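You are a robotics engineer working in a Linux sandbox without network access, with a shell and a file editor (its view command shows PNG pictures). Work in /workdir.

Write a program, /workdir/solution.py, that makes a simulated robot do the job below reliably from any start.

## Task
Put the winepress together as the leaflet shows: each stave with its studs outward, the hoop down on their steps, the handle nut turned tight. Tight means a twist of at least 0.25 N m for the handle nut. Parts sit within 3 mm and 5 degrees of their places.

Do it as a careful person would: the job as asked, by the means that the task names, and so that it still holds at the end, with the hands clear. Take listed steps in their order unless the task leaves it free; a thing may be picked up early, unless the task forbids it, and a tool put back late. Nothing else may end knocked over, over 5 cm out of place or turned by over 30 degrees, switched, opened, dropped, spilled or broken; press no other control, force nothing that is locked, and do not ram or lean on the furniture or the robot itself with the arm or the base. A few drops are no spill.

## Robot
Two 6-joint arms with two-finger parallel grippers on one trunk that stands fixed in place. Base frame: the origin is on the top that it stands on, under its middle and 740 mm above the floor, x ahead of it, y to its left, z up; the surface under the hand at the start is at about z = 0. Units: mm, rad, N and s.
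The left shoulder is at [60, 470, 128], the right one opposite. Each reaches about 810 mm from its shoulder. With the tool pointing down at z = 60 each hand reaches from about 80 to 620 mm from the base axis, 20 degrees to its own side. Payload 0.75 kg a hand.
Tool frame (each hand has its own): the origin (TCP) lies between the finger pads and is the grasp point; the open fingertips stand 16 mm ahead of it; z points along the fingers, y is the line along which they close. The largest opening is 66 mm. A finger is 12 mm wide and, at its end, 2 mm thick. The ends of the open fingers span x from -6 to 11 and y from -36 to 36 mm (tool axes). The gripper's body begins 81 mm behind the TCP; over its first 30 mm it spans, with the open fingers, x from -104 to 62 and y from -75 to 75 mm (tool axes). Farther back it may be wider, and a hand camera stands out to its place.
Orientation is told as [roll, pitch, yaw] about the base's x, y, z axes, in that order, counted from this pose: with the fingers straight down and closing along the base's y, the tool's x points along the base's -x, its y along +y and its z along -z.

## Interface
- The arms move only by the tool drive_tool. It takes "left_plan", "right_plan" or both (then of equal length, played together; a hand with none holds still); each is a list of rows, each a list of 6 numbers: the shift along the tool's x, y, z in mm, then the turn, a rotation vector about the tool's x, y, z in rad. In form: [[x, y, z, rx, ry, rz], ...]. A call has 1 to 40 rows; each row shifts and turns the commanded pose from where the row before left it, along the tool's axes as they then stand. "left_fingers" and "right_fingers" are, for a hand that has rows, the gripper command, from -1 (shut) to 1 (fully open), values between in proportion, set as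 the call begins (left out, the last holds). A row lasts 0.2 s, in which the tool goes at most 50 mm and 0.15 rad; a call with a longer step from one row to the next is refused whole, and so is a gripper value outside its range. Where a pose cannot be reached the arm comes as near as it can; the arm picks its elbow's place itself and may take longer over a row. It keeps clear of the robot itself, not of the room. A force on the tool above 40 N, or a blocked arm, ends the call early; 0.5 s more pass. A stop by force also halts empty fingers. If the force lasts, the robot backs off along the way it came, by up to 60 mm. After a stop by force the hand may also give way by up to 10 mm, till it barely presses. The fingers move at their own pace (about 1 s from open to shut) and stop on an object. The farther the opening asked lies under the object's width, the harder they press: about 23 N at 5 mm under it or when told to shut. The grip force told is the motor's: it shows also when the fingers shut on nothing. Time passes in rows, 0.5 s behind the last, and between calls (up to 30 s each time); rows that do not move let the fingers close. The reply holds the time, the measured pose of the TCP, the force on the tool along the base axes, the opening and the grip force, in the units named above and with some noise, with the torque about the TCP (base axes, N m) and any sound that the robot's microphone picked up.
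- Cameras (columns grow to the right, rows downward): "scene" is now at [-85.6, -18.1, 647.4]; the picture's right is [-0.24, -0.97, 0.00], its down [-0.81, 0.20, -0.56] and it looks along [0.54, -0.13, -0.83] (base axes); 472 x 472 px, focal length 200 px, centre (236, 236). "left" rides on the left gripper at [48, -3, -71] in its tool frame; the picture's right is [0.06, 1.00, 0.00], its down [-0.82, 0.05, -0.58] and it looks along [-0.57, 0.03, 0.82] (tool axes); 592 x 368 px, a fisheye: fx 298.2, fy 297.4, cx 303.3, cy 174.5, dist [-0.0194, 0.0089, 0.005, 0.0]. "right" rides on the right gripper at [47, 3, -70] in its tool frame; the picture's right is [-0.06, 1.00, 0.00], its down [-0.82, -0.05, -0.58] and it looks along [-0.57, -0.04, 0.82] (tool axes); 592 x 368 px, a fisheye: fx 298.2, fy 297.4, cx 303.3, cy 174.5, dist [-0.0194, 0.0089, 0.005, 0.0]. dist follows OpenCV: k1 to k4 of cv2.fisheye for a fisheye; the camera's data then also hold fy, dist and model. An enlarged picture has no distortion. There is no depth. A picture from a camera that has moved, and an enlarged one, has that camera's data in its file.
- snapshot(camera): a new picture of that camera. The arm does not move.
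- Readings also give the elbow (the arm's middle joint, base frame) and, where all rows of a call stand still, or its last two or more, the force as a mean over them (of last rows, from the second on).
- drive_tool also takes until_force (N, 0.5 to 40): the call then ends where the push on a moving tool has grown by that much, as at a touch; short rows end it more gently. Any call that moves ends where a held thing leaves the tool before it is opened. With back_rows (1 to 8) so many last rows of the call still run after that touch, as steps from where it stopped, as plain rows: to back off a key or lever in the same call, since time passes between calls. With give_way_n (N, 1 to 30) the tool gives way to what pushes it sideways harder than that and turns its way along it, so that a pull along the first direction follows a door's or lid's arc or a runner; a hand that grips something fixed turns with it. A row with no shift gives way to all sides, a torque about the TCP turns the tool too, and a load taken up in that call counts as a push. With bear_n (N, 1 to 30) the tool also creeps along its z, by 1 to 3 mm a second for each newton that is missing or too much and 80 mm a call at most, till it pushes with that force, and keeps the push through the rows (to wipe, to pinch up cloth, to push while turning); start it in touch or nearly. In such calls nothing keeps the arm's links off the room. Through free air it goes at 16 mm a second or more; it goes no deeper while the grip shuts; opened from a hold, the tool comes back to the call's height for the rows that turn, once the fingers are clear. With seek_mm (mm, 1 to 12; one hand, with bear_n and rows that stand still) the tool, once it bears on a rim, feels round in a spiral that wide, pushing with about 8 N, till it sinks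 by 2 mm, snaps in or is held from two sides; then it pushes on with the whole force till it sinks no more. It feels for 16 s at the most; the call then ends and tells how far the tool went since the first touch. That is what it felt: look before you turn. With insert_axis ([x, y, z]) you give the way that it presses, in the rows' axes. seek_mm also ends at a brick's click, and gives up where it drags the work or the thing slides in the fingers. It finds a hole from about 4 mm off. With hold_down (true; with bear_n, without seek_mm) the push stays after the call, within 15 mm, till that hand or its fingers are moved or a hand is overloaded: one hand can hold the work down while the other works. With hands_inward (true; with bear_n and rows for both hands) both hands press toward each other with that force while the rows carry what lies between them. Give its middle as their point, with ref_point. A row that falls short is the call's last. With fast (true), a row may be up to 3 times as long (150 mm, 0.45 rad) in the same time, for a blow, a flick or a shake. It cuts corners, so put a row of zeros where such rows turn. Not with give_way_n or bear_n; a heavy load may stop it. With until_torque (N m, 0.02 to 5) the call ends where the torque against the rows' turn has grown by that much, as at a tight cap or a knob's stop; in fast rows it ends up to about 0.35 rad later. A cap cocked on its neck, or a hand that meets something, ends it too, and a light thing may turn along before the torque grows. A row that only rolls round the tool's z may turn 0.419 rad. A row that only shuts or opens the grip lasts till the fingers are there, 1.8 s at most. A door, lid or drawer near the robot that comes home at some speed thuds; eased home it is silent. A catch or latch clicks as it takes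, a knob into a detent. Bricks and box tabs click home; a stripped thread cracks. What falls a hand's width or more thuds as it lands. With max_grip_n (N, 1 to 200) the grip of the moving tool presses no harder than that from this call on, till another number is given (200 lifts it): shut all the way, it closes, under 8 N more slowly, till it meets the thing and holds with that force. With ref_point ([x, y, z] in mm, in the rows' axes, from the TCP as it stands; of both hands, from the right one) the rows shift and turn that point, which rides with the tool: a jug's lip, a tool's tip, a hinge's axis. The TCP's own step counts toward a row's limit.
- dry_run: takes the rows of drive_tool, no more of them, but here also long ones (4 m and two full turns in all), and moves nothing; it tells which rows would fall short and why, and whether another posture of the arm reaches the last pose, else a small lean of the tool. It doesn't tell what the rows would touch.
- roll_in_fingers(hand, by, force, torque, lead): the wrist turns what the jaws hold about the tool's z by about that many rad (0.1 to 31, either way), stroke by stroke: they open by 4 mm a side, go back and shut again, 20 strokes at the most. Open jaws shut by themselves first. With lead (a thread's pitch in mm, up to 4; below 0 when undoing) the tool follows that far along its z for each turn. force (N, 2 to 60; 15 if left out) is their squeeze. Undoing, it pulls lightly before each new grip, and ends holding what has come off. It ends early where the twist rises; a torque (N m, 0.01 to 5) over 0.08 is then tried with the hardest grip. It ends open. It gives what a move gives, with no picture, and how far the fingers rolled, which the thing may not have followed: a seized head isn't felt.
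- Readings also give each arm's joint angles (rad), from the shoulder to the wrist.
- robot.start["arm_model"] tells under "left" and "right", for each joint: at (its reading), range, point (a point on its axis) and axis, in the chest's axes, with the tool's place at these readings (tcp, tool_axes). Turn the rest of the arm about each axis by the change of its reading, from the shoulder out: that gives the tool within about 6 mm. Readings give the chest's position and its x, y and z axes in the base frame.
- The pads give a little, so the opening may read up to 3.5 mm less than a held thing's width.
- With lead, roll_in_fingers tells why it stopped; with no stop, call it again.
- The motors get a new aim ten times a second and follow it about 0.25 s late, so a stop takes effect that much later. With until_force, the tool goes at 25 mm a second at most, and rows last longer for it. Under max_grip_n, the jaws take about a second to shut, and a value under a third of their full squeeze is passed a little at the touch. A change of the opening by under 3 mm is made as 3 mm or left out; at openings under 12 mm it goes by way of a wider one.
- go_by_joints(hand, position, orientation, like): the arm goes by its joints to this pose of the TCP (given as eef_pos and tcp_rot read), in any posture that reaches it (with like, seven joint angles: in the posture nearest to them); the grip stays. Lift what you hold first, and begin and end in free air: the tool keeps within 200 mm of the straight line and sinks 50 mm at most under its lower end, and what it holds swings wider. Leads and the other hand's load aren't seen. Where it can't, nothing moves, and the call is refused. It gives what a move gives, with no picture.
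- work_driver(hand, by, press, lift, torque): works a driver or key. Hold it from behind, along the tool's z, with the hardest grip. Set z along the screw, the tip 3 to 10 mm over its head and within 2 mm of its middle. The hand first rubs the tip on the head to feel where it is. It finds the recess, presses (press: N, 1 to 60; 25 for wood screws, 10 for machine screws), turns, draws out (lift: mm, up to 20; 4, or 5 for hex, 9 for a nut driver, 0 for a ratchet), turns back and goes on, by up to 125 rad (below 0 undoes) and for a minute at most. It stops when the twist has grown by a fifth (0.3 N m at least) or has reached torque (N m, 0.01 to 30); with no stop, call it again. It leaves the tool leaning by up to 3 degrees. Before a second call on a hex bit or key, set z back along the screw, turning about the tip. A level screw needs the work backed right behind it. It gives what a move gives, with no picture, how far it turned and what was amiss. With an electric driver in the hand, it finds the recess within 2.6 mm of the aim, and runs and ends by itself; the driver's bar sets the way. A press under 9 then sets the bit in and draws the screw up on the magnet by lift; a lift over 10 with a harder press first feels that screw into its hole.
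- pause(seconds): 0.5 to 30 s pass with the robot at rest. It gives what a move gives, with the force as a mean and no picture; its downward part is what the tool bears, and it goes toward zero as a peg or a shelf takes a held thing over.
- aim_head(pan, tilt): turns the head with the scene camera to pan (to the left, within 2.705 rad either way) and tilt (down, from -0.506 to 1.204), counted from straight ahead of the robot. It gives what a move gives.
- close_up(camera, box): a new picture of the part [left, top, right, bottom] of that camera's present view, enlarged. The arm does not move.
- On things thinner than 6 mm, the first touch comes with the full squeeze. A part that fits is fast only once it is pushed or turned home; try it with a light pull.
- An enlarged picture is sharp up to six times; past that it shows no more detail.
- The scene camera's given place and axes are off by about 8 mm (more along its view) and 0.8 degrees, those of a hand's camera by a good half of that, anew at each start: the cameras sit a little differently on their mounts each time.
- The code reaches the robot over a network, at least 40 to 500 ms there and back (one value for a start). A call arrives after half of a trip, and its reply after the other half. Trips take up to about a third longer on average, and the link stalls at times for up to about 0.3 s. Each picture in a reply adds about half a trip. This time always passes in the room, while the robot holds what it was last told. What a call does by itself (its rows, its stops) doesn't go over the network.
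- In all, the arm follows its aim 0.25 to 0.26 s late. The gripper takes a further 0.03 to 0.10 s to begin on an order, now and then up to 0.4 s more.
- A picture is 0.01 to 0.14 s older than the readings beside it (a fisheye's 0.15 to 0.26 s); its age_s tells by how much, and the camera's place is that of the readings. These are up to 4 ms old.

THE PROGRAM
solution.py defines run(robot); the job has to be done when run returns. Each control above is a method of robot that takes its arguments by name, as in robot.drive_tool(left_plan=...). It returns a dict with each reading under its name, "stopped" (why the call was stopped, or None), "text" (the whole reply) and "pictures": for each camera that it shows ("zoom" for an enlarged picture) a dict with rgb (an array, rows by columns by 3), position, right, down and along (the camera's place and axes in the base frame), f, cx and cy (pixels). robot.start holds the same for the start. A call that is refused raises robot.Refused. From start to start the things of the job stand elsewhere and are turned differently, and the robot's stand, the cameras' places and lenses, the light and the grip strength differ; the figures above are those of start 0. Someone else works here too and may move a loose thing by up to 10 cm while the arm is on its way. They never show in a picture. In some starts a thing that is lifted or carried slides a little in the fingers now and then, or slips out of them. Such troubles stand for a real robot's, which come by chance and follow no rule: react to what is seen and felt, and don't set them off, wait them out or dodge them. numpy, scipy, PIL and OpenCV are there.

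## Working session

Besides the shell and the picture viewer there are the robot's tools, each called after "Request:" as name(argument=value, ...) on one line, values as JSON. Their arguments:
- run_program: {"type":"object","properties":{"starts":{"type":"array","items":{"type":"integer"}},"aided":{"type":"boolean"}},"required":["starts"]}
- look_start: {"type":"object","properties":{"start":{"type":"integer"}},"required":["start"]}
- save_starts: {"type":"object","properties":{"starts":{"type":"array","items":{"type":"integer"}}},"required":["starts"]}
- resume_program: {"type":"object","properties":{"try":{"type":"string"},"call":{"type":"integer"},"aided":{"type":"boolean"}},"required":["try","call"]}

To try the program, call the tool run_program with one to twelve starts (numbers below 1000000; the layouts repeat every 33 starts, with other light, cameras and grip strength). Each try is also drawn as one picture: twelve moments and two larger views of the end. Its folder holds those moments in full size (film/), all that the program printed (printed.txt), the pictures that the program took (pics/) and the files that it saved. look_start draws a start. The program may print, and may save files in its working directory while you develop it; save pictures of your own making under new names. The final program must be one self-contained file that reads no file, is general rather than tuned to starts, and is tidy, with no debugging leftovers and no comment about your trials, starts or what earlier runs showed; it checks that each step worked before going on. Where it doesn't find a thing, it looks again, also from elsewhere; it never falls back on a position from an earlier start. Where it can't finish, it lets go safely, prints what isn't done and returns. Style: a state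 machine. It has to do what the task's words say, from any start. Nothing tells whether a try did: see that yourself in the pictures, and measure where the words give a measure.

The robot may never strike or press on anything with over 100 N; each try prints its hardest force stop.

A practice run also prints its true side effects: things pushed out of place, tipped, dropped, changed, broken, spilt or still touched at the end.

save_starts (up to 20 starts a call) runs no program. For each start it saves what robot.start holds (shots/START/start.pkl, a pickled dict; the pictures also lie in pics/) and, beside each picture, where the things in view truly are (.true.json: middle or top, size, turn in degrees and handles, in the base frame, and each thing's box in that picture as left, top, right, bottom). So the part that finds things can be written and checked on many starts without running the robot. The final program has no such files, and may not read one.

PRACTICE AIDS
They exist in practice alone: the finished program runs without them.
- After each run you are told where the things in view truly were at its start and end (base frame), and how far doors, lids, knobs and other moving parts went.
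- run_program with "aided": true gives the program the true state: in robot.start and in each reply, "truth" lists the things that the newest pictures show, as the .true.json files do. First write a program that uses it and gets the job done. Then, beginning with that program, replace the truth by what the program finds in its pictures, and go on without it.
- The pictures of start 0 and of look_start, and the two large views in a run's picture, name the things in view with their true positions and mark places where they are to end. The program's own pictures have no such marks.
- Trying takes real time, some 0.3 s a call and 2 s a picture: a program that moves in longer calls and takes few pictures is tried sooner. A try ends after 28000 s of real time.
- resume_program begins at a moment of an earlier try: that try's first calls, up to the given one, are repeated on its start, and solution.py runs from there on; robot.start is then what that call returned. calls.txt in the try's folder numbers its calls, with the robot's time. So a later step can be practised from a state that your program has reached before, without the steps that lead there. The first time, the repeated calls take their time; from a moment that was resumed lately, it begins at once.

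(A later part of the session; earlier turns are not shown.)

```bash
cd /workdir; cat src/25_parts.py src/30_vision.py
```

```text
# ---------------------------------------------------------------- the winepress, the room and the gripper (mm)

FLOOR, SOCKET_TOP, SOCKET_RING, SPINDLE_TOP = 62.0, 82.0, 63.1, 200.0
STAVE_STEP, STAVE_LENGTH = 90.0, 112.0
THREAD_START, PITCH = 10.3, 1.75
SOCKETS = [standing(SOCKET_RING * heading(angle * DEGREE) + FLOOR * UP, angle * DEGREE) for angle in range(18, 360, 36)]
SLOTS = [standing([x, y, 6.0]) for x in (25.0, -25.0) for y in (-96.0, -48.0, 0.0, 48.0, 96.0)]
FINGERTIP = np.array([3.7, 0.0, 15.4])
WIDEST = 66.0


def pan_shape():
    """The origin is on the table under the spindle, and x points along the spout."""
    shape = Shape()
    shape.circle(97.8, 76.3, 1, 1, RED, 100, gap=0.26)
    shape.circle(93.7, 76.3, 1, -1, RED, 100, LIT, gap=0.26)
    shape.circle(97.8, 62.4, -1, 1, RED, 80, gap=0.26)
    shape.barrel(5.9, SOCKET_TOP, 125.0, ANY, 10)
    shape.circle(4.0, SPINDLE_TOP, 1, 1, ANY, 12)
    shape.solids = [(Cylinder(97.8, 62.4, 76.3), shaft(93.7)), (Cylinder(97.8, FLOOR - 1, FLOOR), None),
                    (Cylinder(6.0, FLOOR, SPINDLE_TOP), None)]
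    shape.bulk = [shape.solids[0], shape.solids[2], (Cylinder(98.0, 0.0, FLOOR), None),
                  (Cylinder(73.0, FLOOR, SOCKET_TOP), shaft(54.0)), (box([90, -19, 60], [124, 19, 77]), None)]
    depth = SOCKET_TOP - FLOOR
    for socket in SOCKETS:
        for thick, wide, outward in ((8.73, 16.55, 1), (6.35, 14.32, -1)):
            rim = apply(socket, [[thick, -wide, depth], [thick, wide, depth], [-thick, wide, depth], [-thick, -wide, depth]])
            for start, end in zip(rim, np.roll(rim, -1, 0)):
                shape.line(start, end, UP, outward * np.cross(end - start, UP), RED, 5.0, LIT)
        shape.solids.append((box([-8.73, -16.55, 0], [8.73, 16.55, depth], socket),
                             box([-6.35, -14.32, -500], [6.35, 14.32, 500], socket)))
    for side in (-1, 1):
        shape.line([100, side * 17.6, 71], [122, side * 17.6, 71], UP, [0, side, 0], RED, 3.0)
    for angle in (60, 180, 300):
        foot = 91.5 * heading(angle * DEGREE)[:2]
        shape.circle(13.0, 3.0, 1, 1, BLACK, 16, centre=foot)
        shape.bulk.append((Cylinder(13.0, 0.0, 60.0, foot), None))
    return shape.finished()


def stave_shape():
    """The origin is in the middle of the foot, and x points to the side with the studs and the step."""
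    profile = [(-6, 0), (6, 0), (6, STAVE_STEP), (1, STAVE_STEP), (1, 102), (-3, STAVE_LENGTH), (-6, STAVE_LENGTH)]
    neck = [[x, y, z] for x, z in profile[3:] + [(-6, STAVE_STEP)] for y in (-14, 14)]
    shape = Shape([box([-6, -14, 0], [6, 14, STAVE_STEP]), Convex(neck)])
    shape.prism(profile, 14.0, WOOD, 3.0)
    return shape.finished()


def wheel_shape(colour, thickness, hub, height):
    shape = Shape()
    shape.tube(6.5, 51.0, 0.0, thickness, colour, 80)
    shape.tube(6.5, hub, thickness, height, colour, 36, foot=False)
    shape.circle(6.5, height, 1, -1, colour, 20)
    return shape.finished()


def ring_shape(colour, bore, radius, height, band=()):
    shape = Shape()
    count = int(30 + radius)
    shape.tube(bore, radius, 0.0, height, colour, count)
    shape.circle(bore, height, 1, -1, colour, int(15 + bore))
    shape.circle(bore, 0.0, -1, -1, colour, int(15 + bore))
    for level in band:
        shape.circle(radius, level, -1, 1, ANY, count)
    return shape.finished()


def nut_shape():
    """The handle lies along x."""
    shape = Shape([Cylinder(11.0, 0.0, 22.0)])
    bar = [corners_of(-half, half) + 30 * UP for half in np.array([41.4, 6.6, 8.4]) - 3.5 * (1 - np.eye(3))]
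    shape.block(Convex(np.concatenate(bar)), RED, 3.0)
    shape.circle(15.8, 0.0, -1, 1, RED, 60, RIDGE)
    shape.circle(13.0, 22.0, 1, 1, RED, 40, RIDGE)
    shape.bulk = [shape.solids[1], (Cylinder(16.0, 0.0, 10.0), shaft(6.5)), (Cylinder(13.0, 10.0, 22.0), shaft(6.5))]
    return shape.finished()


def screwed(frame, turn):
    """The nut's pose after a clockwise turn on its thread."""
    return frame @ standing([0, 0, -PITCH * turn / (2 * math.pi)], -turn)


def rack_shape():
    shape = Shape(step=12.0)
    shape.block(box([-44, -125, 0], [44, 125, 22]), ANY, 5.0, PLAIN)
    return shape.finished()


def leaflet_shape():
    """The origin is in the middle of the lower edge; the board leans back along x."""
    shape = Shape(step=25.0)
    shape.block(box([0, -209, 2], [3, 209, 298], pose(matrix=about_y(30 * DEGREE))), WHITE, 6.0)
    shape.bulk = [(Convex([[x, y, z] for x, z in ((-3, 0), (147, 262), (160, 262), (230, 0)) for y in (-212, 212)]), None)]
    return shape.finished()


def pole_shape():
    """The scene camera's pole, of which only the foot can hide anything."""
    shape = Shape([Cylinder(40.0, 0.0, 30.0)], 25.0)
    shape.bulk = [(solid, None) for solid in (Cylinder(58.0, 0.0, 60.0, (5, 0)), Cylinder(45.0, 60.0, 300.0, (-25, 0)),
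                                              Cylinder(45.0, 300.0, 720.0, (-165, 0)))]
    return shape.finished()


def finger_corner(side, opening, near, outer, back):
    """A point on one of a finger's four long edges, some way back from its tip."""
    return np.array([8.7 + 0.205 * back if near else -1.3 - 0.352 * back,
                     side * (opening / 2 + 0.097 * back + outer * (1.72 + 0.327 * back)), FINGERTIP[2] - back])


@lru_cache(maxsize=None)
def fingers_shape(opening):
    shape = Shape(step=6.0)
    for side in (-1, 1):
        corners = [finger_corner(side, opening, *which) for which in itertools.product((0, 1), (0, 1), (0, 62))]
        root = corners_of([-22, side * (opening / 2 + 5), -76], [21, side * (opening / 2 + 36), -50])
        shape.solids.append((Convex(np.r_[corners, root]), None))
        inner, outer, far, near = [0, -side, 0.097], [0, side, 0.424], [-1, 0, 0.352], [1, 0, 0.205]
        for start, end, first, second, step in (((0, 0, 0), (0, 0, 50), inner, far, 2.5),
                                                ((1, 1, 0), (1, 1, 35), outer, near, 2.0),
                                                ((0, 0, 0), (1, 0, 0), inner, UP, 1.0)):
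            shape.line(finger_corner(side, opening, *start), finger_corner(side, opening, *end), first, second, BLACK, step)
    return shape.finished()


class Kind:
    """A sort of part, with the colour, height and radius of the face by which it is spotted from above.

    Lying holds the poses in which it may rest on the table when it has fallen over, with its middle over the origin.
    """

    def __init__(self, name, shape, colour, level, radius, height, turns_alike=0, falls=()):
        self.name, self.shape, self.colour, self.level, self.radius = name, shape, colour, level, radius
        self.height, self.turns_alike, self.lying = height, turns_alike, []
        for turn in (about_y(fall * DEGREE) for fall in falls):
            middle, lowest = turn @ shape.middle, (shape.cloud @ turn[2]).min()
            self.lying.append(pose([-middle[0], -middle[1], -lowest], turn))

    @property
    def round(self):
        return self.turns_alike == 0


PAN = Kind("pan", pan_shape(), RED, 73.0, 94.0, SPINDLE_TOP, 1)
DISC = Kind("drain disc", wheel_shape(STEEL, 3.0, 14.0, 22.0), STEEL, 4.0, 50.0, 22.0)
PLATE = Kind("pressing plate", wheel_shape(BROWN, 16.0, 22.0, 30.0), BROWN, 14.0, 51.0, 30.0)
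SPACER = Kind("spacer block", ring_shape(WOOD, 6.5, 25.0, 30.0, (11.0, 19.0)), WOOD, 27.0, 26.0, 30.0, falls=(90,))
STAVE = Kind("stave", stave_shape(), WOOD, 60.0, 14.0, STAVE_LENGTH, 1, (90, -90))
HOOP = Kind("hoop", ring_shape(BLACK, 66.4, 71.0, 18.0), BLACK, 9.0, 69.0, 18.0)
WASHER = Kind("thrust washer", ring_shape(GOLD, 6.6, 19.0, 10.0), GOLD, 7.0, 19.0, 10.0)
NUT = Kind("handle nut", nut_shape(), RED, 27.0, 20.0, 38.0, 2)
RACK = Kind("rack", rack_shape(), WOOD, 70.0, 90.0, 22.0, 1)
LEAFLET = Kind("leaflet", leaflet_shape(), WHITE, 0.0, 209.0, 260.0, 1)
PALM = Shape([box([-30, -76, -112], [34, 76, -75]), box([30, -20, -105], [63, 20, -66]),
              box([-105, -26, -155], [-25, 26, -81]), box([-32, -38, -200], [36, 38, -100])], 12.0).finished()
ARM_BASE = Shape([Cylinder(122.0, 0.0, 24.0), Cylinder(76.0, 24.0, 85.0), Cylinder(62.0, 85.0, 165.0),
                  box([-230, -55, 0], [0, 55, 80])], 25.0).finished()
CAMERA_POLE = pole_shape()
ARM_LINK = Shape([box([-36, -36, -30], [36, 36, 335])], 30.0).finished()


# ---------------------------------------------------------------- pictures

# Ranges of log red/green, log blue/green and log brightness, each counted from the colour of the table.
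COLOURS = {RED: ((0.42, 9), (-0.4, 0.4), (-9, 9)), WOOD: ((0.045, 0.3), (-0.38, -0.05), (-0.55, 9)),
           BROWN: ((0.17, 0.45), (-0.4, -0.08), (-1.1, 0.05)), GOLD: ((0.02, 0.6), (-9, -0.45), (-9, 9)),
           STEEL: ((-0.3, -0.04), (0.03, 0.4), (-0.6, 9)), BLACK: ((-0.35, 0.25), (-0.4, 0.5), (-9, -0.75)),
           WHITE: ((-0.3, -0.05), (0.06, 0.4), (0.2, 9))}
SOFTNESS = (0.015, 0.015, 0.08)


def camera_pose(picture):
    left, _, right = np.linalg.svd(np.c_[picture["right"], picture["down"], picture["along"]])
    return pose(picture["position"], left @ right)


class View:
    """A picture without distortion, with the camera's pose, the table's colour in it, and the robot's parts."""

    def __init__(self, picture, camera, table=None, robot_parts=()):
        self.rgb = np.asarray(picture["rgb"], np.float32)
        self.focal, self.centre = picture["f"], np.array([picture["cx"], picture["cy"]]) - 0.5
        self.camera, self.table, self.robot_parts = camera, table, list(robot_parts)
        self.blurred = {}

    def project(self, points):
        points = np.atleast_2d(points)
        return self.centre + self.focal * points[:, :2] / np.maximum(points[:, 2:], 1.0)

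    def pixels_of(self, points):
        return self.project(apply(inverse(self.camera), points))

    def contains(self, pixels, margin=0):
        height, width = self.rgb.shape[:2]
        return (pixels >= margin).all(1) & (pixels[:, 0] < width - margin) & (pixels[:, 1] < height - margin)

    def sample(self, pixels, blur=1.0):
        if blur not in self.blurred:
            self.blurred[blur] = cv2.GaussianBlur(self.rgb, (0, 0), blur)
        pixels = pixels.astype(np.float32)
        return cv2.remap(self.blurred[blur], pixels[..., 0], pixels[..., 1], cv2.INTER_LINEAR,
                         borderMode=cv2.BORDER_REPLICATE)

    def shades(self, rgb):
        logs = np.log((rgb + 6) / (self.table + 6))
        return logs[..., 0] - logs[..., 1], logs[..., 2] - logs[..., 1], logs.mean(-1)

    def likeness(self, colour, rgb):
        """How well pixels go with one of the parts' colours, from 0 to 1."""
        like = np.ones(rgb.shape[:-1])
        if colour != ANY and self.table is not None:
            for shade, (low, high), soft in zip(self.shades(rgb), COLOURS[colour], SOFTNESS):
                like *= np.clip(0.5 + np.minimum(shade - low, high - shade) / (3 * soft), 0, 1)
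        return like

    def hidden(self, points, things, grow=1.0):
        """Which points the things hide from the camera."""
        eye, hidden = self.camera[:3, 3], np.zeros(len(points), bool)
        rays = unit(points - eye)
        for thing in things:
            way = thing.middle - eye
            near = np.flatnonzero(way @ way - (rays @ way) ** 2 < (thing.shape.radius + grow) ** 2)
            if len(near):
                back = inverse(thing.pose)
                hidden[near] |= thing.shape.hides(apply(back, points[near]), apply(back, eye), grow)
        return hidden


class Sight:
    """One shape in one view, behind some other things. placing(x) gives its pose for the unknowns x."""

    def __init__(self, view, shape, placing, others=()):
        self.view, self.shape, self.placing, self.others = view, shape, placing, list(others)
        self.points, self.hits, self.merit = np.zeros((0, 3)), np.zeros(0), 0.0

    def search(self, x, reach):
        """Looks across each visible edge, up to reach mm to either side, for edges in the picture."""
        view, placed = self.view, self.placing(x)
        frame = inverse(view.camera) @ placed
        eye = inverse(frame)[:3, 3]
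        points, tangents, own, colours, kinds, shown = self.shape.edges_from(eye)
        seen = apply(frame, points)
        pixels = view.project(seen)
        along = view.project(apply(frame, points + 0.1 * tangents)) - pixels
        scale = view.focal / np.maximum(seen[:, 2], 1.0)
        index = np.flatnonzero(shown & (seen[:, 2] > 10) & view.contains(pixels, 5)
                               & (np.linalg.norm(along, axis=1) > 0.015 * scale))
        index = index[~self.shape.hides(points[index], eye, -0.15)]
        index = index[~view.hidden(apply(placed, points[index]), self.others, 0.6)]
        self.points, self.hits, self.merit = points[index], np.zeros(len(index)), 0.0
        if not len(index):
            return
        pixels, along, colours, kinds = pixels[index], unit(along[index]), colours[index], kinds[index]
        self.normals = along[:, ::-1] * [-1, 1]
        inward = view.project(apply(frame, points[index] + 0.1 * own[index])) - pixels
        self.normals *= np.where((inward * self.normals).sum(1) < 0, -1, 1)[:, None]
        self.pixels, self.scale = pixels, float(np.median(scale[index]))
        half = max(reach * self.scale, 4.0)
        step = 0.5 if half < 14 else 1.0 if half < 36 else 2.0
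        offsets = np.arange(-int(half / step) - 7, int(half / step) + 8) * step
        lines = pixels[:, None] + offsets[None, :, None] * self.normals[:, None]
        blur = max(0.8, step)
        profile = sum(view.sample(lines + k * blur * along[:, None], blur) for k in (-3, -1.5, 0, 1.5, 3)) / 5
        lag = 2 if step < 1 else 1
        change = profile[:, 2 * lag:] - profile[:, :-2 * lag]
        level = profile[:, lag:-lag].mean(2) + 25
        grey = change.mean(2)
        tint = np.linalg.norm(change - grey[..., None], axis=2)
        strength = np.where((kinds == BRIGHT)[:, None] & (grey <= 0), 0, np.hypot(grey, 1.5 * tint))
        before, middle, after = strength[:, :-2], strength[:, 1:-1], strength[:, 2:]
        peak = (middle > before) & (middle >= after)
        bend = np.minimum(before + after - 2 * middle, -1e-6)
        self.found = offsets[lag + 1:-lag - 1] + step * np.clip(0.5 * (before - after) / bend, -0.5, 0.5)
        contrast = np.maximum(middle - 1.0, 0) / level[:, 1:-1]
        places = np.arange(lag + 1, len(offsets) - lag - 1)
        inner, outer = np.minimum(places + 2 * lag + 1, len(offsets) - 1), np.maximum(places - 2 * lag - 1, 0)
        fitting = np.ones(contrast.shape)
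        for colour in set(colours) - {ANY}:
            like, outline = view.likeness(colour, profile[colours == colour]), kinds[colours == colour] == OUTLINE
            fitting[colours == colour] = (0.35 + 0.65 * like[:, inner]) * (1 - 0.5 * outline[:, None] * like[:, outer])
        self.edges = np.where(peak, contrast ** 2 / (contrast ** 2 + 0.04 ** 2), 0)
        self.worth = self.edges * fitting

    def offsets(self, x):
        return ((self.view.pixels_of(apply(self.placing(x), self.points)) - self.pixels) * self.normals).sum(1)

    def pull(self, offsets, width):
        """Where the picture's edges draw each sample, and how surely."""
        nearness = self.worth * np.exp(-0.5 * ((self.found - offsets[:, None]) / width) ** 2)
        total = nearness.sum(1)
        return (nearness * self.found).sum(1) / (total + 1e-9) - offsets, total / (total + 0.2)

    def judge(self, x):
        if len(self.points):
            near = np.abs(self.found - self.offsets(x)[:, None]) < max(1.0, 0.35 * self.scale)
            self.hits, self.merit = (self.edges * near).max(1), (self.worth * near).max(1).sum()


class Fit:
    """Finds the unknowns x that lay the shapes on the pictures' edges. Each is 0, give or take its spread.

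    Its support is the share of the edges that should be in view which the pictures do show. Its merit, by which
    fits are compared, also counts whether those edges have the right colours.
    """

    def __init__(self, sights, spread, reach, start=None, finest=1.2):
        spread = np.asarray(spread, float)
        x = np.zeros(len(spread)) if start is None else np.array(start, float)
        information = np.diag(spread ** -2.0)
        for reach in [reach] + [step for step in (8.0, 3.0, 1.2) if finest <= step < 0.65 * reach]:
            for sight in sights:
                sight.search(x, reach)
            active = [sight for sight in sights if len(sight.points)]
            slopes = [self.slope(sight, x, spread) for sight in active]
            for part in (0.55, 0.55, 0.45, 0.38, 0.3, 0.25, 0.2):
                information, drift = np.diag(spread ** -2.0), -x / spread ** 2
                for sight, slope in zip(active, slopes):
                    width = max(part * reach * sight.scale, 0.9)
                    error, trust = sight.pull(sight.offsets(x), width)
                    trust = trust / (2.5 * width) ** 2
                    information += slope.T @ (trust[:, None] * slope)
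                    drift += slope.T @ (trust * error)
                x = x + np.linalg.solve(information, drift)
        for sight in sights:
            sight.judge(x)
        hits = np.concatenate([sight.hits for sight in sights])
        self.sights, self.x, self.covariance = sights, x, np.linalg.inv(information)
        self.samples, self.support = len(hits), float(hits.sum() / (len(hits) + 3))
        self.pose, self.merit = sights[0].placing(x), sum(sight.merit for sight in sights) / (len(hits) + 10)

    @staticmethod
    def slope(sight, x, spread):
        here, steps = sight.offsets(x), np.minimum(spread, 1.0) * 1e-3
        return np.array([(sight.offsets(x + step * axis) - here) / step for step, axis in zip(steps, np.eye(len(x)))]).T


def surest_fit(sights, likely, possible, starts):
    """The fit within the likely spread, unless one from the starts, within the possible spread, is clearly better."""
    staying = Fit(sights, likely, 1.2)
    roaming = max((Fit(sights, possible, 3.0, start) for start in [None, *starts]), key=lambda fit: fit.merit)
    if roaming.merit > 1.06 * staying.merit:
        return Fit(sights, possible, 1.2, roaming.x)
    return Fit(sights, likely, 1.2, staying.x)


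def sights_of(views, things, others=(), pivot=None):
    """Things that move as one, by a shift and a turn in the base frame about a pivot."""
    pivot = things[0].middle if pivot is None else pivot
    return [Sight(view, thing.shape, lambda x, frame=thing.pose: nudged(frame, x, pivot),
                  [other for other in itertools.chain(things, others, view.robot_parts) if other is not thing])
            for view in views for thing in things]


def fit_things(views, things, spread, reach, others=(), pivot=None, start=None, finest=1.2):
    return Fit(sights_of(views, things, others, pivot), spread, reach, start, finest)


def moved(things, frame):
    """Copies of things that move as one, with the first of them at a pose."""
    return [thing.at(frame @ inverse(things[0].pose) @ thing.pose) for thing in things]


def best_fit(views, guesses, spread, reach, others=()):
    """Tries several guesses, each a list of things, and refines the one that the pictures bear out best."""
    rough = [(fit_things(views, things, spread, reach, others, finest=3.0), things) for things in guesses]
    fit, things = max(rough, key=lambda pair: pair[0].merit)
    return fit_things(views, moved(things, fit.pose), spread, 3.0, others)
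```

```bash
cd /workdir; cat src/35_finder.py src/40_kinematics.py
```

```text
# ---------------------------------------------------------------- finding things on the table

CELL = 4.0
GRID = np.stack(np.meshgrid(np.arange(-50, 780, CELL), np.arange(-760, 640, CELL), indexing="ij"), -1)
ON_TABLE = (25.0, 25.0, 3.0, 0.01, 0.01, 0.25)
LEVEL = (25.0, 25.0, 5.0, 1e-4, 1e-4, 0.25)
RESTING = (25.0, 25.0, 0.01, 1e-4, 1e-4, 0.25)
ON_PRESS = (3.0, 3.0, 8.0, 0.08, 0.08, 0.25)


def table_colour(views, things):
    """The middling colour of the table in front of the robot, or None if too little of it is in view."""
    points = np.c_[GRID[25:130:2, 80:300:2].reshape(-1, 2), np.zeros(53 * 110)]
    colours = []
    for view in views:
        pixels = view.pixels_of(points)
        free = view.contains(pixels) & ~view.hidden(points, list(things) + view.robot_parts, 8.0)
        if free.any():
            colours.append(view.sample(pixels[None, free])[0])
    return np.median(np.concatenate(colours), 0) if sum(map(len, colours)) > 100 else None


def colour_map(views, colour, level):
    """How much of a colour lies at each cell of a level plane, and which cells are in view."""
    points = np.dstack([GRID, np.full(GRID.shape[:2], level)]).reshape(-1, 3)
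    total, count = np.zeros(GRID.shape[:2]), np.zeros(GRID.shape[:2])
    for view in views:
        pixels = view.pixels_of(points)
        seen = view.contains(pixels).reshape(count.shape)
        total += seen * view.likeness(colour, view.sample(pixels.reshape(GRID.shape)))
        count += seen
    return total / np.maximum(count, 1), count > 0


def ring_mean(values, inner, outer):
    span = np.arange(-int(outer / CELL), int(outer / CELL) + 1) * CELL
    radius = np.hypot(*np.meshgrid(span, span))
    kernel = ((radius >= inner) & (radius <= outer)).astype(float)
    return cv2.filter2D(values, -1, kernel / kernel.sum(), borderType=cv2.BORDER_CONSTANT)


def peaks(score, apart, least, most):
    score, found = score.copy(), []
    while len(found) < most and score.max() > least:
        found.append(np.r_[GRID[np.unravel_index(score.argmax(), score.shape)], 0.0])
        score[np.linalg.norm(GRID - found[-1][:2], axis=2) < apart] = 0
    return found


def long_axis(values, centre, radius):
    """The middle and the direction of the patch round a point."""
    near = np.linalg.norm(GRID - centre[:2], axis=2) < radius
    weights, points = values[near] + 1e-9, GRID[near]
    middle = weights @ points / weights.sum()
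    axes = np.linalg.eigh(np.cov(points.T, aweights=weights))[1]
    return np.r_[middle, 0.0], bearing_of(axes[:, 1])


def unexplained(views, colour, level, things):
    """A colour map without what the known things account for."""
    values, _ = colour_map(views, colour, level)
    cells = np.flatnonzero(values > 0.1)
    points = np.c_[GRID.reshape(-1, 2)[cells], np.full(len(cells), level)]
    eye = views[0].camera[:3, 3]
    beyond = eye + (points - eye) * (eye[2] + 2) / (eye[2] - level)
    values.flat[cells[views[0].hidden(beyond, things, 7.0)]] = 0
    return values


def spot(views, kind, things, most=3):
    """The places on the table where things of a kind may stand upright, the likeliest first."""
    values = unexplained(views, kind.colour, kind.level, things)
    if kind is HOOP:
        score = ring_mean(values, 64, 74) - np.maximum(ring_mean(values, 35, 52), ring_mean(values, 86, 100))
    else:
        score = ring_mean(values, 0, kind.radius) - ring_mean(values, kind.radius + 8, kind.radius + 22)
    places = peaks(score, max(kind.radius, 40), 0.1, most)
    return [long_axis(values, place, 55)[0] for place in places] if kind in (NUT, STAVE) else places


def resting_guesses(views, kind, things, most):
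    """For each place where a part may stand or lie on the table, the poses worth trying there."""
    yaws = np.arange(0.0, 2 * math.pi, math.pi / 9)
    turns = [0.0] if kind.round else yaws[:len(yaws) // kind.turns_alike]
    guesses = [[standing(place, yaw) for yaw in turns] for place in spot(views, kind, things, most)]
    for rest in kind.lying:
        values = unexplained(views, kind.colour, 1.5 * apply(rest, kind.shape.middle)[2], things)
        for place in peaks(ring_mean(values, 0, 20), 90, 0.3, most):
            guesses.append([standing(long_axis(values, place, 100)[0], yaw) @ rest for yaw in yaws])
    return guesses


def spout_evidence(views, frame):
    """How red the views are where a pan at this pose has its spout and legs, and not beside them."""
    spout = corners_of([103, -13, 70], [116, 13, 70])
    flanks = corners_of([108, -27, 70], [116, 27, 70])
    legs = np.array([90 * heading(angle * DEGREE) + z * UP for angle in (60, 180, 300) for z in (12, 24)])
    evidence = 0.0
    for view in views:
        for points, weight in ((spout, 1.0), (flanks, -0.5), (legs, 0.5)):
            pixels = view.pixels_of(apply(frame, points))
            red = view.likeness(RED, view.sample(pixels[None]))[0]
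            evidence += weight * (red * view.contains(pixels)).mean()
    return evidence


def fit_pan(views, place):
    """The pan's fit near a place. The sockets give its yaw but for tenths of a turn, and the spout gives the rest."""
    guesses = [[Thing(PAN.shape, standing(place, yaw * DEGREE))] for yaw in (0, 9, 18, 27)]
    frame = best_fit(views, guesses, ON_TABLE, 12.0).pose
    frame = max((frame @ standing([0, 0, 0], yaw * DEGREE) for yaw in range(0, 360, 36)),
                key=lambda turned: spout_evidence(views, turned))
    return fit_things(views, [Thing(PAN.shape, frame)], (10.0, 10.0, 15.0, 0.02, 0.02, 0.05), 3.0)


def find_leaflet(views, things):
    """The leaflet is the wide white patch whose lower edge stands on the table."""
    white, _ = colour_map(views, WHITE, 0.0)
    ahead, behind = (cv2.blur(np.roll(white, shift, 0), (int(380 / CELL), 9), borderType=cv2.BORDER_CONSTANT)
                     for shift in (-6, 6))
    for place in peaks(ahead - behind, 150, 0.1, 2):
        guesses = [[Thing(LEAFLET.shape, standing(place + [0, y, 0], yaw))] for y in (-30, 0, 30) for yaw in (-0.12, 0, 0.12)]
        fit = best_fit(views, guesses, ON_TABLE, 25.0, things)
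        if fit.support > 0.45:
            return fit.pose
    return None


def rack_guesses(view, place):
    """Staves stand upright, so the rack is where wood shows at every height."""
    footprint = np.min([colour_map([view], WOOD, level)[0] for level in (35, 60, 85, 110)], 0)
    middle, yaw = long_axis(footprint, place, 170)
    return [standing(middle, yaw + math.pi / 2) @ standing([x, y, 0], turn)
            for x in (-10, 0, 10) for y in (-10, 0, 10) for turn in (-0.07, 0, 0.07)]


def moved_rack_guesses(view, group):
    """Poses near a rack's last one at which the view shows most of its colours, given the staves that it holds."""
    rack, frames, scores = group[0], [], []
    board = np.array([[x, y, 22.0] for x in (-40, 0, 40) for y in range(-120, 121, 24)])
    staves = np.reshape([apply(inverse(rack.pose) @ stave.pose, [[0, 0, 50], [0, 0, 100]]) for stave in group[1:]], (-1, 3))
    for x, y, turn in itertools.product(range(-120, 121, 12), range(-120, 121, 12), np.arange(-0.6, 0.61, 0.1)):
        frames.append(rack.pose @ standing([x, y, 0], turn))
        rgb = view.sample(view.pixels_of(apply(frames[-1], np.r_[board, staves]))[None])[0]
        wood = view.likeness(WOOD, rgb)
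        scores.append(np.maximum(view.likeness(BROWN, rgb), 0.7 * wood)[:len(board)].sum() + wood[len(board):].sum())
    return [frames[index] for index in np.argsort(scores)[-30:]]


def turned_round(things):
    return [thing.at(thing.pose @ standing([0, 0, 0], math.pi * (thing.kind is STAVE))) for thing in things]


def fit_facing(views, things, spread, others):
    """Fits things with their staves facing either way, and gives the better fit with the things as it has them."""
    tries = [(best_fit(views, [moved(group, group[0].pose @ pose([x, 0, 0])) for x in (-4, 0, 4)], spread, 4.0, others),
              group) for group in (things, turned_round(things))]
    note("facing", None, [fit.merit * 100 for fit, _ in tries])
    fit, group = max(tries, key=lambda pair: pair[0].merit)
    return fit, moved(group, fit.pose)


# ---------------------------------------------------------------- kinematics

JOINTS = [0, 1, 3, 4, 5, 6]


class Chain:
    """An arm of waist, shoulder, elbow and a three-joint wrist, with its sizes from the robot's own model."""

    def __init__(self, model, chest):
        points = np.array(model["point"]) + chest
        self.shoulder = points[1]
        upper = points[3] - points[1]
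        self.upper, self.fore = length(upper), length(points[5] - points[3])
        self.hand = length(np.array(model["tcp"]) + chest - points[5])
        self.sense = np.sign(model["axis"][0][2])
        outward = heading(self.sense * model["at"][0])
        self.crook = math.atan2(upper @ outward, upper[2]) - model["at"][1]
        self.limits = np.array(model["range"])[JOINTS]

    def links(self, q):
        """The elbow, the wrist, the tool's pose and the six joint axes."""
        waist = about_z(self.sense * q[0])
        elbow = self.shoulder + self.upper * (waist @ about_y(q[1] + self.crook))[:, 2]
        fore = waist @ about_y(q[1] + q[2]) @ about_z(self.sense * q[3])
        wrist = elbow + self.fore * fore[:, 2]
        tool = fore @ about_y(q[4]) @ about_z(self.sense * q[5])
        axes = [self.sense * UP, waist[:, 1], waist[:, 1], self.sense * fore[:, 2], fore[:, 1], self.sense * tool[:, 2]]
        return elbow, wrist, pose(wrist + self.hand * tool[:, 2], tool), np.array(axes)

    def forward(self, q):
        return self.links(q)[2]

    def jacobian(self, q):
        elbow, wrist, tool, axes = self.links(q)
        pivots = np.array([self.shoulder, self.shoulder, elbow, wrist, wrist, wrist])
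        return np.r_[np.cross(axes, tool[:3, 3] - pivots).T, axes.T]

    def solve(self, tool):
        """The joint angles for a pose, elbow up, or None where it is too far or too near."""
        way = tool[:3, 3] - self.hand * tool[:3, 2] - self.shoulder
        far = length(way)
        if not 100 < far < self.upper + self.fore - 0.5:
            return None
        bearing, slope = math.atan2(way[1], way[0]), math.atan2(math.hypot(way[0], way[1]), way[2])
        upper = slope - math.acos((far ** 2 + self.upper ** 2 - self.fore ** 2) / (2 * far * self.upper))
        fore = slope + math.acos((far ** 2 + self.fore ** 2 - self.upper ** 2) / (2 * far * self.fore))
        wrist = (about_z(bearing) @ about_y(fore)).T @ tool[:3, :3]
        return np.array([self.sense * bearing, upper - self.crook, fore - upper + self.crook,
                         self.sense * math.atan2(wrist[1, 2], wrist[0, 2]), math.acos(np.clip(wrist[2, 2], -1, 1)),
                         self.sense * math.atan2(wrist[2, 1], -wrist[2, 0])])
```

```bash
cd /workdir; cat src/45_robot.py src/50_space.py
```

```text
# ---------------------------------------------------------------- the robot

LEAST_STEP = np.array([0.8, 1.0, 1.2, 1.8, 1.8, 2.5]) / 1000
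READING_NOISE = np.array([0.1, 0.1, 0.1, 0.0008, 0.0008, 0.0008])
JOINT_NOISE = 0.0006
MOST_BIAS = 0.04
MOST_ROWS = 40


class Setback(Exception):
    """A step did not work out."""


class Link:
    """The robot's controls and its latest readings."""

    def __init__(self, robot):
        self.robot, self.readings, self.rested = robot, robot.start, True

    def move(self, control, **arguments):
        self.readings, self.rested = getattr(self.robot, control)(**arguments), control == "pause"
        return self.readings["stopped"]

    def rest(self):
        if not self.rested:
            self.move("pause", seconds=0.5)

    def close_up(self, camera, window):
        self.rest()
        return self.robot.close_up(camera=camera, box=[float(edge) for edge in window])["pictures"]["zoom"]


class Camera:
    """A camera's lens, and the colour that the table has in its pictures."""

    def __init__(self, link, name):
        self.link, self.name, self.lens, self.table = link, name, link.readings["pictures"][name], None
        self.size = np.array(self.lens["rgb"].shape[1::-1], float)

    def pixels_of(self, frame, points):
        seen, lens = apply(inverse(frame), np.atleast_2d(points)), self.lens
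        aside = np.maximum(np.linalg.norm(seen[:, :2], axis=1), 1e-9)
        angle = np.minimum(np.arctan2(aside, seen[:, 2]), 1.4)
        spread = angle * np.polyval(np.r_[lens["dist"][::-1], 1.0], angle ** 2) if "dist" in lens else np.tan(angle)
        return [lens["cx"], lens["cy"]] + lens["f"] * seen[:, :2] * (spread / aside)[:, None]

    def sees(self, frame, points):
        pixels = self.pixels_of(frame, points)
        return ((pixels > 0) & (pixels < self.size)).all(1)

    def picture(self, frame, points, border):
        """An enlarged picture of some points, with a border of so many mm round them."""
        pixels = self.pixels_of(frame, points)
        pixels = np.clip(pixels, 20.0, self.size - 20.0)
        border = max(20.0, border * self.lens["f"] / length(np.mean(points, 0) - frame[:3, 3]))
        middle = (pixels.min(0) + pixels.max(0)) / 2
        half = np.clip(np.ptp(pixels, axis=0) / 2 + border, self.size[0] / 12, 190.0)
        return self.link.close_up(self.name, np.r_[np.maximum(middle - half, 0), np.minimum(middle + half, self.size)])


class Head:
    """The scene camera. Its error is how it truly sits, in its own axes."""

    def __init__(self, link):
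        self.link, self.camera, self.error = link, Camera(link, "scene"), np.eye(4)
        self.read_pose = camera_pose(self.camera.lens)

    @property
    def eye(self):
        return self.read_pose @ self.error

    def aim(self, pan, tilt):
        self.link.move("aim_head", pan=pan, tilt=tilt)
        self.read_pose = camera_pose(self.link.close_up("scene", np.r_[0.0, 0.0, self.camera.size]))

    def look(self, points, border, robot_parts):
        picture = self.camera.picture(self.eye, points, border)
        return View(picture, camera_pose(picture) @ self.error, self.camera.table, robot_parts)


class Arm:
    """An arm with its gripper and camera.

    The true joint angles lie off the readings by fixed offsets. A joint comes to rest off its aim by its sag, and
    short of that by its play. Ways holds the direction in which each joint went last, and bias what is left over.
    """

    def __init__(self, link, name):
        start = link.readings
        self.link, self.name, self.camera = link, name, Camera(link, name)
        self.chain = Chain(start["arm_model"][name], np.array(start["chest position"]))
        self.read_mount = inverse(self.read_pose) @ camera_pose(self.camera.lens)
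        self.mount, self.offsets = self.read_mount, np.zeros(6)
        self.command, self.adrift, self.ways, self.bias = self.read_pose, True, np.zeros(6), np.zeros(6)
        self.base = Thing(ARM_BASE, pose(self.chain.shoulder * [1, 1, 0]))
        self.home = self.chain.solve(pose(self.chain.shoulder * [0, 0.96, 0] + [250, 0, 330], TOOL_DOWN))

    def reading(self, name):
        return np.array(self.link.readings[f"{self.name}_{name}"], float)

    @property
    def read_pose(self):
        return pose(self.reading("eef_pos"), Rotation.from_euler("xyz", self.reading("tcp_rot")).as_matrix() @ TOOL_DOWN)

    @property
    def angles(self):
        """The true joint angles, from the joints' readings and the finer reading of the tool's pose."""
        read = self.reading("joint angles")[JOINTS]
        slope = self.chain.jacobian(read) / READING_NOISE[:, None]
        error = difference(self.read_pose, self.chain.forward(read)) / READING_NOISE
        return read + np.linalg.solve(slope.T @ slope + np.eye(6) / JOINT_NOISE ** 2, slope.T @ error) + self.offsets

    @property
    def tool(self):
        return self.chain.forward(self.angles)

    @property
    def opening(self):
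        return float(self.reading("opening"))

    def can_hold(self, angles):
        """Whether the arm can work in a posture with room to spare in each joint."""
        low, high = self.chain.limits.T
        spare = np.minimum(angles - self.offsets - low, high - angles + self.offsets).min()
        return spare > 0.08 and angles[4] > 0.35 and abs(angles[3]) < 1.7 and angles[2] - self.chain.crook > 0.42

    def reach(self, tool):
        angles = self.chain.solve(tool)
        return angles if angles is not None and self.can_hold(angles) else None

    def posture(self, tool):
        angles = self.chain.solve(tool)
        if angles is None:
            raise Setback(f"the {self.name} arm cannot reach that far")
        return angles

    def body(self, angles=None, opening=None):
        """The fingers, the palm, the forearm and the upper arm."""
        elbow, wrist, tool, axes = self.chain.links(self.angles if angles is None else angles)
        parts = [Thing(fingers_shape(round(self.opening if opening is None else opening)), tool), Thing(PALM, tool)]
        for start, end in ((elbow, wrist), (self.chain.shoulder, elbow)):
            along = unit(end - start)
            parts.append(Thing(ARM_LINK, pose(start, np.c_[np.cross(axes[1], along), axes[1], along])))
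        return parts

    def look(self, points, border):
        self.link.rest()
        eye = self.tool @ self.mount
        return View(self.camera.picture(eye, points, border), eye, self.camera.table, self.body()[:1])

    def slack(self, angles):
        """Where the joints come to rest, counted from their aims. The shoulder's sag and play grow with the reach."""
        _, wrist, tool, _ = self.chain.links(angles)
        reach = length((0.5 * (wrist + tool[:3, 3]) - self.chain.shoulder)[:2])
        sag, play = np.array([[0, 0.037 * reach, 11, 0, 0, 0], [2.7, 0.028 * reach, 4.2, 2.2, 2.2, 2.2]]) / 1000
        return sag - self.ways * play + self.bias

    def aim_for(self, angles):
        return self.chain.forward(angles - self.offsets - self.slack(angles))

    def lose_track(self):
        """The robot has changed the commanded pose by itself, to about where the tool is."""
        self.adrift, self.ways, self.bias = True, np.array([0.0, 1.0, 1.0, 0.0, 0.0, 0.0]), np.zeros(6)
        self.command = self.aim_for(self.angles)

    def regain_track(self):
        """Commands the present pose outright, in free air."""
        self.command = self.aim_for(self.angles)
        orientation = Rotation.from_matrix(self.command[:3, :3] @ TOOL_DOWN).as_euler("xyz")
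        try:
            self.link.move("go_by_joints", hand=self.name, position=self.command[:3, 3].tolist(),
                           orientation=orientation.tolist(), like=self.reading("joint angles").tolist())
            self.adrift = False
        except self.link.robot.Refused:
            pass

    def drive(self, commands, **options):
        """Plays some commanded poses, and tells why the robot stopped, if it did."""
        rows = rows_through(self.command, commands)
        self.command = commands[-1]
        for first in range(0, len(rows), MOST_ROWS):
            stopped = self.link.move("drive_tool", **{f"{self.name}_plan": rows[first:first + MOST_ROWS]}, **options)
            if stopped or any(words in self.link.readings["text"] for words in ("now the measured one", "out of reach")):
                self.lose_track()
                return stopped or "it fell short"
        return None

    def is_allowed(self, corners):
        """Whether the robot, which keeps clear of its own body, would let the arm go by some joint angles."""
        path = np.linspace([self.angles] + corners[:-1], corners, MOST_ROWS // len(corners) + 1)[1:]
        tools = [self.command] + [self.aim_for(angles) for angles in path.swapaxes(0, 1).reshape(-1, 6)]
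        rows = [row_between(start, end) for start, end in zip(tools, tools[1:])]
        return self.link.robot.dry_run(**{f"{self.name}_plan": rows})["every row is in reach"]

    def follow(self, path, touching=False, **options):
        """Goes through some joint angles, each joint aimed beyond its play. Only a touching move may be stopped."""
        anchor, commands = self.angles, []
        for angles in path:
            moved = np.abs(angles - anchor) > LEAST_STEP
            self.ways, anchor = np.where(moved, np.sign(angles - anchor), self.ways), np.where(moved, angles, anchor)
            commands.append(self.aim_for(anchor))
        stopped = self.drive(commands, **options)
        if touching:
            return stopped
        if stopped:
            raise Setback(f"the {self.name} arm was stopped: {stopped}")
        self.bias = np.clip(self.bias + self.angles - anchor, -MOST_BIAS, MOST_BIAS)
        return None

    def travel(self, corners):
        """Goes by the joints from corner to corner, easing off at each."""
        if self.adrift:
            self.regain_track()
        path = []
        for start, end in zip([self.angles] + list(corners), corners):
            tools = [self.chain.forward(angles) for angles in np.linspace(start, end, 9)]
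            rows = max(max(length(second[:3, 3] - first[:3, 3]) / 32.0, turn_of(first, second) / 0.11)
                       for first, second in zip(tools, tools[1:]))
            path += [start + part * (end - start) for part in eased(8 * rows)]
        self.follow(path)

    def line(self, start, end, pace):
        """The joint angles along a straight line of the tool, at so many mm a row."""
        change = difference(end, start)
        return [self.posture(nudged(start, part * change))
                for part in eased(max(length(change[:3]), 300 * length(change[3:])) / pace)]

    def glide(self, end, pace=15.0, **options):
        return self.follow(self.line(self.tool, end, pace), **options)

    def settle(self, tool, point=FINGERTIP, tolerance=0.6, tries=5):
        """Corrects the arm until a point of the tool is where it should be."""
        for _ in range(tries):
            error = difference(tool, self.tool, point)
            if length(error[:3]) < tolerance and length(error[3:]) < 0.008:
                break
            self.follow([self.posture(tool)] * 2)

    def set_fingers(self, opening, **options):
        """Opens or shuts the fingers, and tells how wide they then are."""
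        self.drive([self.command] * 2, **{f"{self.name}_fingers": min(2 * opening / WIDEST - 1, 1.0)}, **options)
        return self.opening


def row_between(start, end):
    step = inverse(start) @ end
    return np.r_[step[:3, 3], rotvec(step)].tolist()


def rows_through(start, tools):
    """The rows that take the tool through some poses, with any step that is too long for one row split up."""
    rows = []
    for end in tools:
        change = difference(end, start)
        count = 1 + int(max(length(change[:3]) / 48.0, length(change[3:]) / 0.145))
        steps = [nudged(start, change * k / count) for k in range(count + 1)]
        rows, start = rows + [row_between(first, second) for first, second in zip(steps, steps[1:])], end
    return rows


def eased(rows):
    """Parts of a whole way that start and end gently, with no step longer than one in so many rows."""
    count = math.ceil(rows) + 3
    speeds = np.minimum(np.minimum(np.arange(count) + 0.5, count - 0.5 - np.arange(count)), 3.0)
    return np.cumsum(speeds) / speeds.sum()


# ---------------------------------------------------------------- free space

MARGIN = 15.0
CRUISING_HEIGHT = 55.0
LEVERS = np.array([520.0, 520.0, 400.0, 200.0, 260.0, 110.0])
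DETOURS = ((0, 0, 35), (0, 0, 80), (0, 0, 140), (70, 0, 60), (70, 0, 140), (160, 0, 30), (160, 0, 140),
           (30, 110, 30), (30, -110, 30))
MOST_STRAYS = 400


def sweep(start, end):
    """The farthest that any part of the arm may go between two postures."""
    return float(np.abs(end - start) @ LEVERS)


class Space:
    """Where an arm can go among some things, with its fingers at an opening and perhaps a load in the tool's frame."""

    def __init__(self, arm, things, opening, load, margin):
        self.arm, self.things, self.opening, self.load, self.margin = arm, list(things), opening, load, margin
        clouds = [thing.points for thing in self.things]
        self.lows, self.highs = np.array([c.min(0) for c in clouds]), np.array([c.max(0) for c in clouds])

    def room(self, angles):
        """How far the hand, its load and the forearm are from any thing, and how high they are over the table."""
        parts = self.arm.body(angles, self.opening)[:3]
        if self.load is not None:
            parts.append(self.load.at(parts[0].pose @ self.load.pose))
        gap, height = self.margin + 30.0, math.inf
        for part in parts:
            points = part.points
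            low, high = points.min(0), points.max(0)
            apart = np.linalg.norm(np.maximum(np.maximum(self.lows - high, low - self.highs), 0), axis=1)
            for index in np.argsort(apart):
                if apart[index] >= gap or gap < 0:
                    break
                gap = min(gap, part.gap(self.things[index], gap))
            height = min(height, low[2])
        return np.array([gap, height])

    def passable(self, start, end, needed):
        part, whole = 0.0, sweep(start, end) + 1e-9
        while part < 1:
            angles = start + part * (end - start)
            spare = (self.room(angles) - needed(angles)).min()
            if spare < 0:
                return False
            part += (spare + 8.0) / whole
        return True

    def corners(self, start, goal):
        """Postures worth going by, the nearest first: over the ends, drawn back from them, and to either side."""
        found = [self.arm.home]
        for angles in (start, goal):
            tool = self.arm.chain.forward(angles)
            back = unit((self.arm.chain.shoulder - tool[:3, 3]) * [1, 1, 0])
            found += [self.arm.reach(shifted(tool, near * back + aside * np.cross(UP, back) + up * UP))
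                      for near, aside, up in DETOURS]
        return sorted((angles for angles in found if angles is not None),
                      key=lambda angles: sweep(start, angles) + sweep(angles, goal))

    def strays(self, ways):
        """Postures at random near the ends of the ways found so far."""
        random = np.random.default_rng(0)
        for count in range(MOST_STRAYS):
            tips = ways[count % 2]
            step = random.normal(size=6) * [1.0, 1.0, 1.0, 0.2, 0.7, 0.2] - [0.0, 0.5, 0.0, 0.0, 0.0, 0.0]
            angles = tips[random.integers(len(tips))][-1] + step * random.choice([15.0, 35.0, 70.0]) / LEVERS
            if self.arm.can_hold(angles):
                yield angles

    def route(self, start, goal):
        """The corners of a clear way to some joint angles, or None. The margins shrink to what its ends allow."""
        wanted = np.array([self.margin, CRUISING_HEIGHT])
        ends = [(self.arm.chain.forward(angles), self.room(angles)) for angles in (start, goal)]

        def needed(angles):
            tool = self.arm.chain.forward(angles)
            return np.min([wanted] + [room - 1.5 + np.array([0.08, 0.3]) * length(tool[:3, 3] - end[:3, 3])
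                                      for end, room in ends], axis=0)

        def extended(tips, angles):
            nearest = sorted(tips, key=lambda way: sweep(way[-1], angles))[:3]
            return next((way + [angles] for way in nearest if self.passable(way[-1], angles, needed)), None)

        if self.passable(start, goal, needed):
            return [goal]
        ways = ([[start]], [[goal]])
        for angles in itertools.chain(self.corners(start, goal), self.strays(ways)):
            if (self.room(angles) > needed(angles)).all():
                there, back = (extended(tips, angles) for tips in ways)
                if there and back:
                    return self.shortened(there + back[-2::-1], needed)
                for tips, way in zip(ways, (there, back)):
                    tips += [way] if way else []
        return None

    def shortened(self, way, needed):
        corners, here = [], 0
        while here < len(way) - 1:
            here = next((index for index in range(len(way) - 1, here + 1, -1)
                         if self.passable(way[here], way[index], needed)), here + 1)
            corners.append(way[here])
        return corners

    def go(self, goal):
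        if sweep(self.arm.angles, goal) < 12.0:
            return
        corners = self.route(self.arm.angles, goal)
        if corners is None:
            raise Setback(f"the {self.arm.name} arm has no clear way")
        self.arm.travel(corners)


def vantages(space, point):
    """The joint angles from which the hand's camera has a point in view behind the fingertips, the safest first."""
    arm, found = space.arm, []
    sight = unit(FINGERTIP - arm.mount[:3, 3])
    for yaw, lean, distance in itertools.product(range(0, 360, 30), (-25, -10, 5, 20, 35, 50), (240, 290, 340)):
        axes = leaning(yaw * DEGREE, lean * DEGREE)
        angles = arm.reach(pose(point - axes @ (arm.mount[:3, 3] + distance * sight), axes))
        if angles is not None and abs(angles[5]) < 2.4 and (space.room(angles) > [space.margin, 130]).all():
            found.append((distance + 2 * abs(lean - 10) + 40 * abs(angles[5]) + 60 * abs(angles[3]), angles))
    return [angles for _, angles in sorted(found, key=lambda pair: pair[0])]
```

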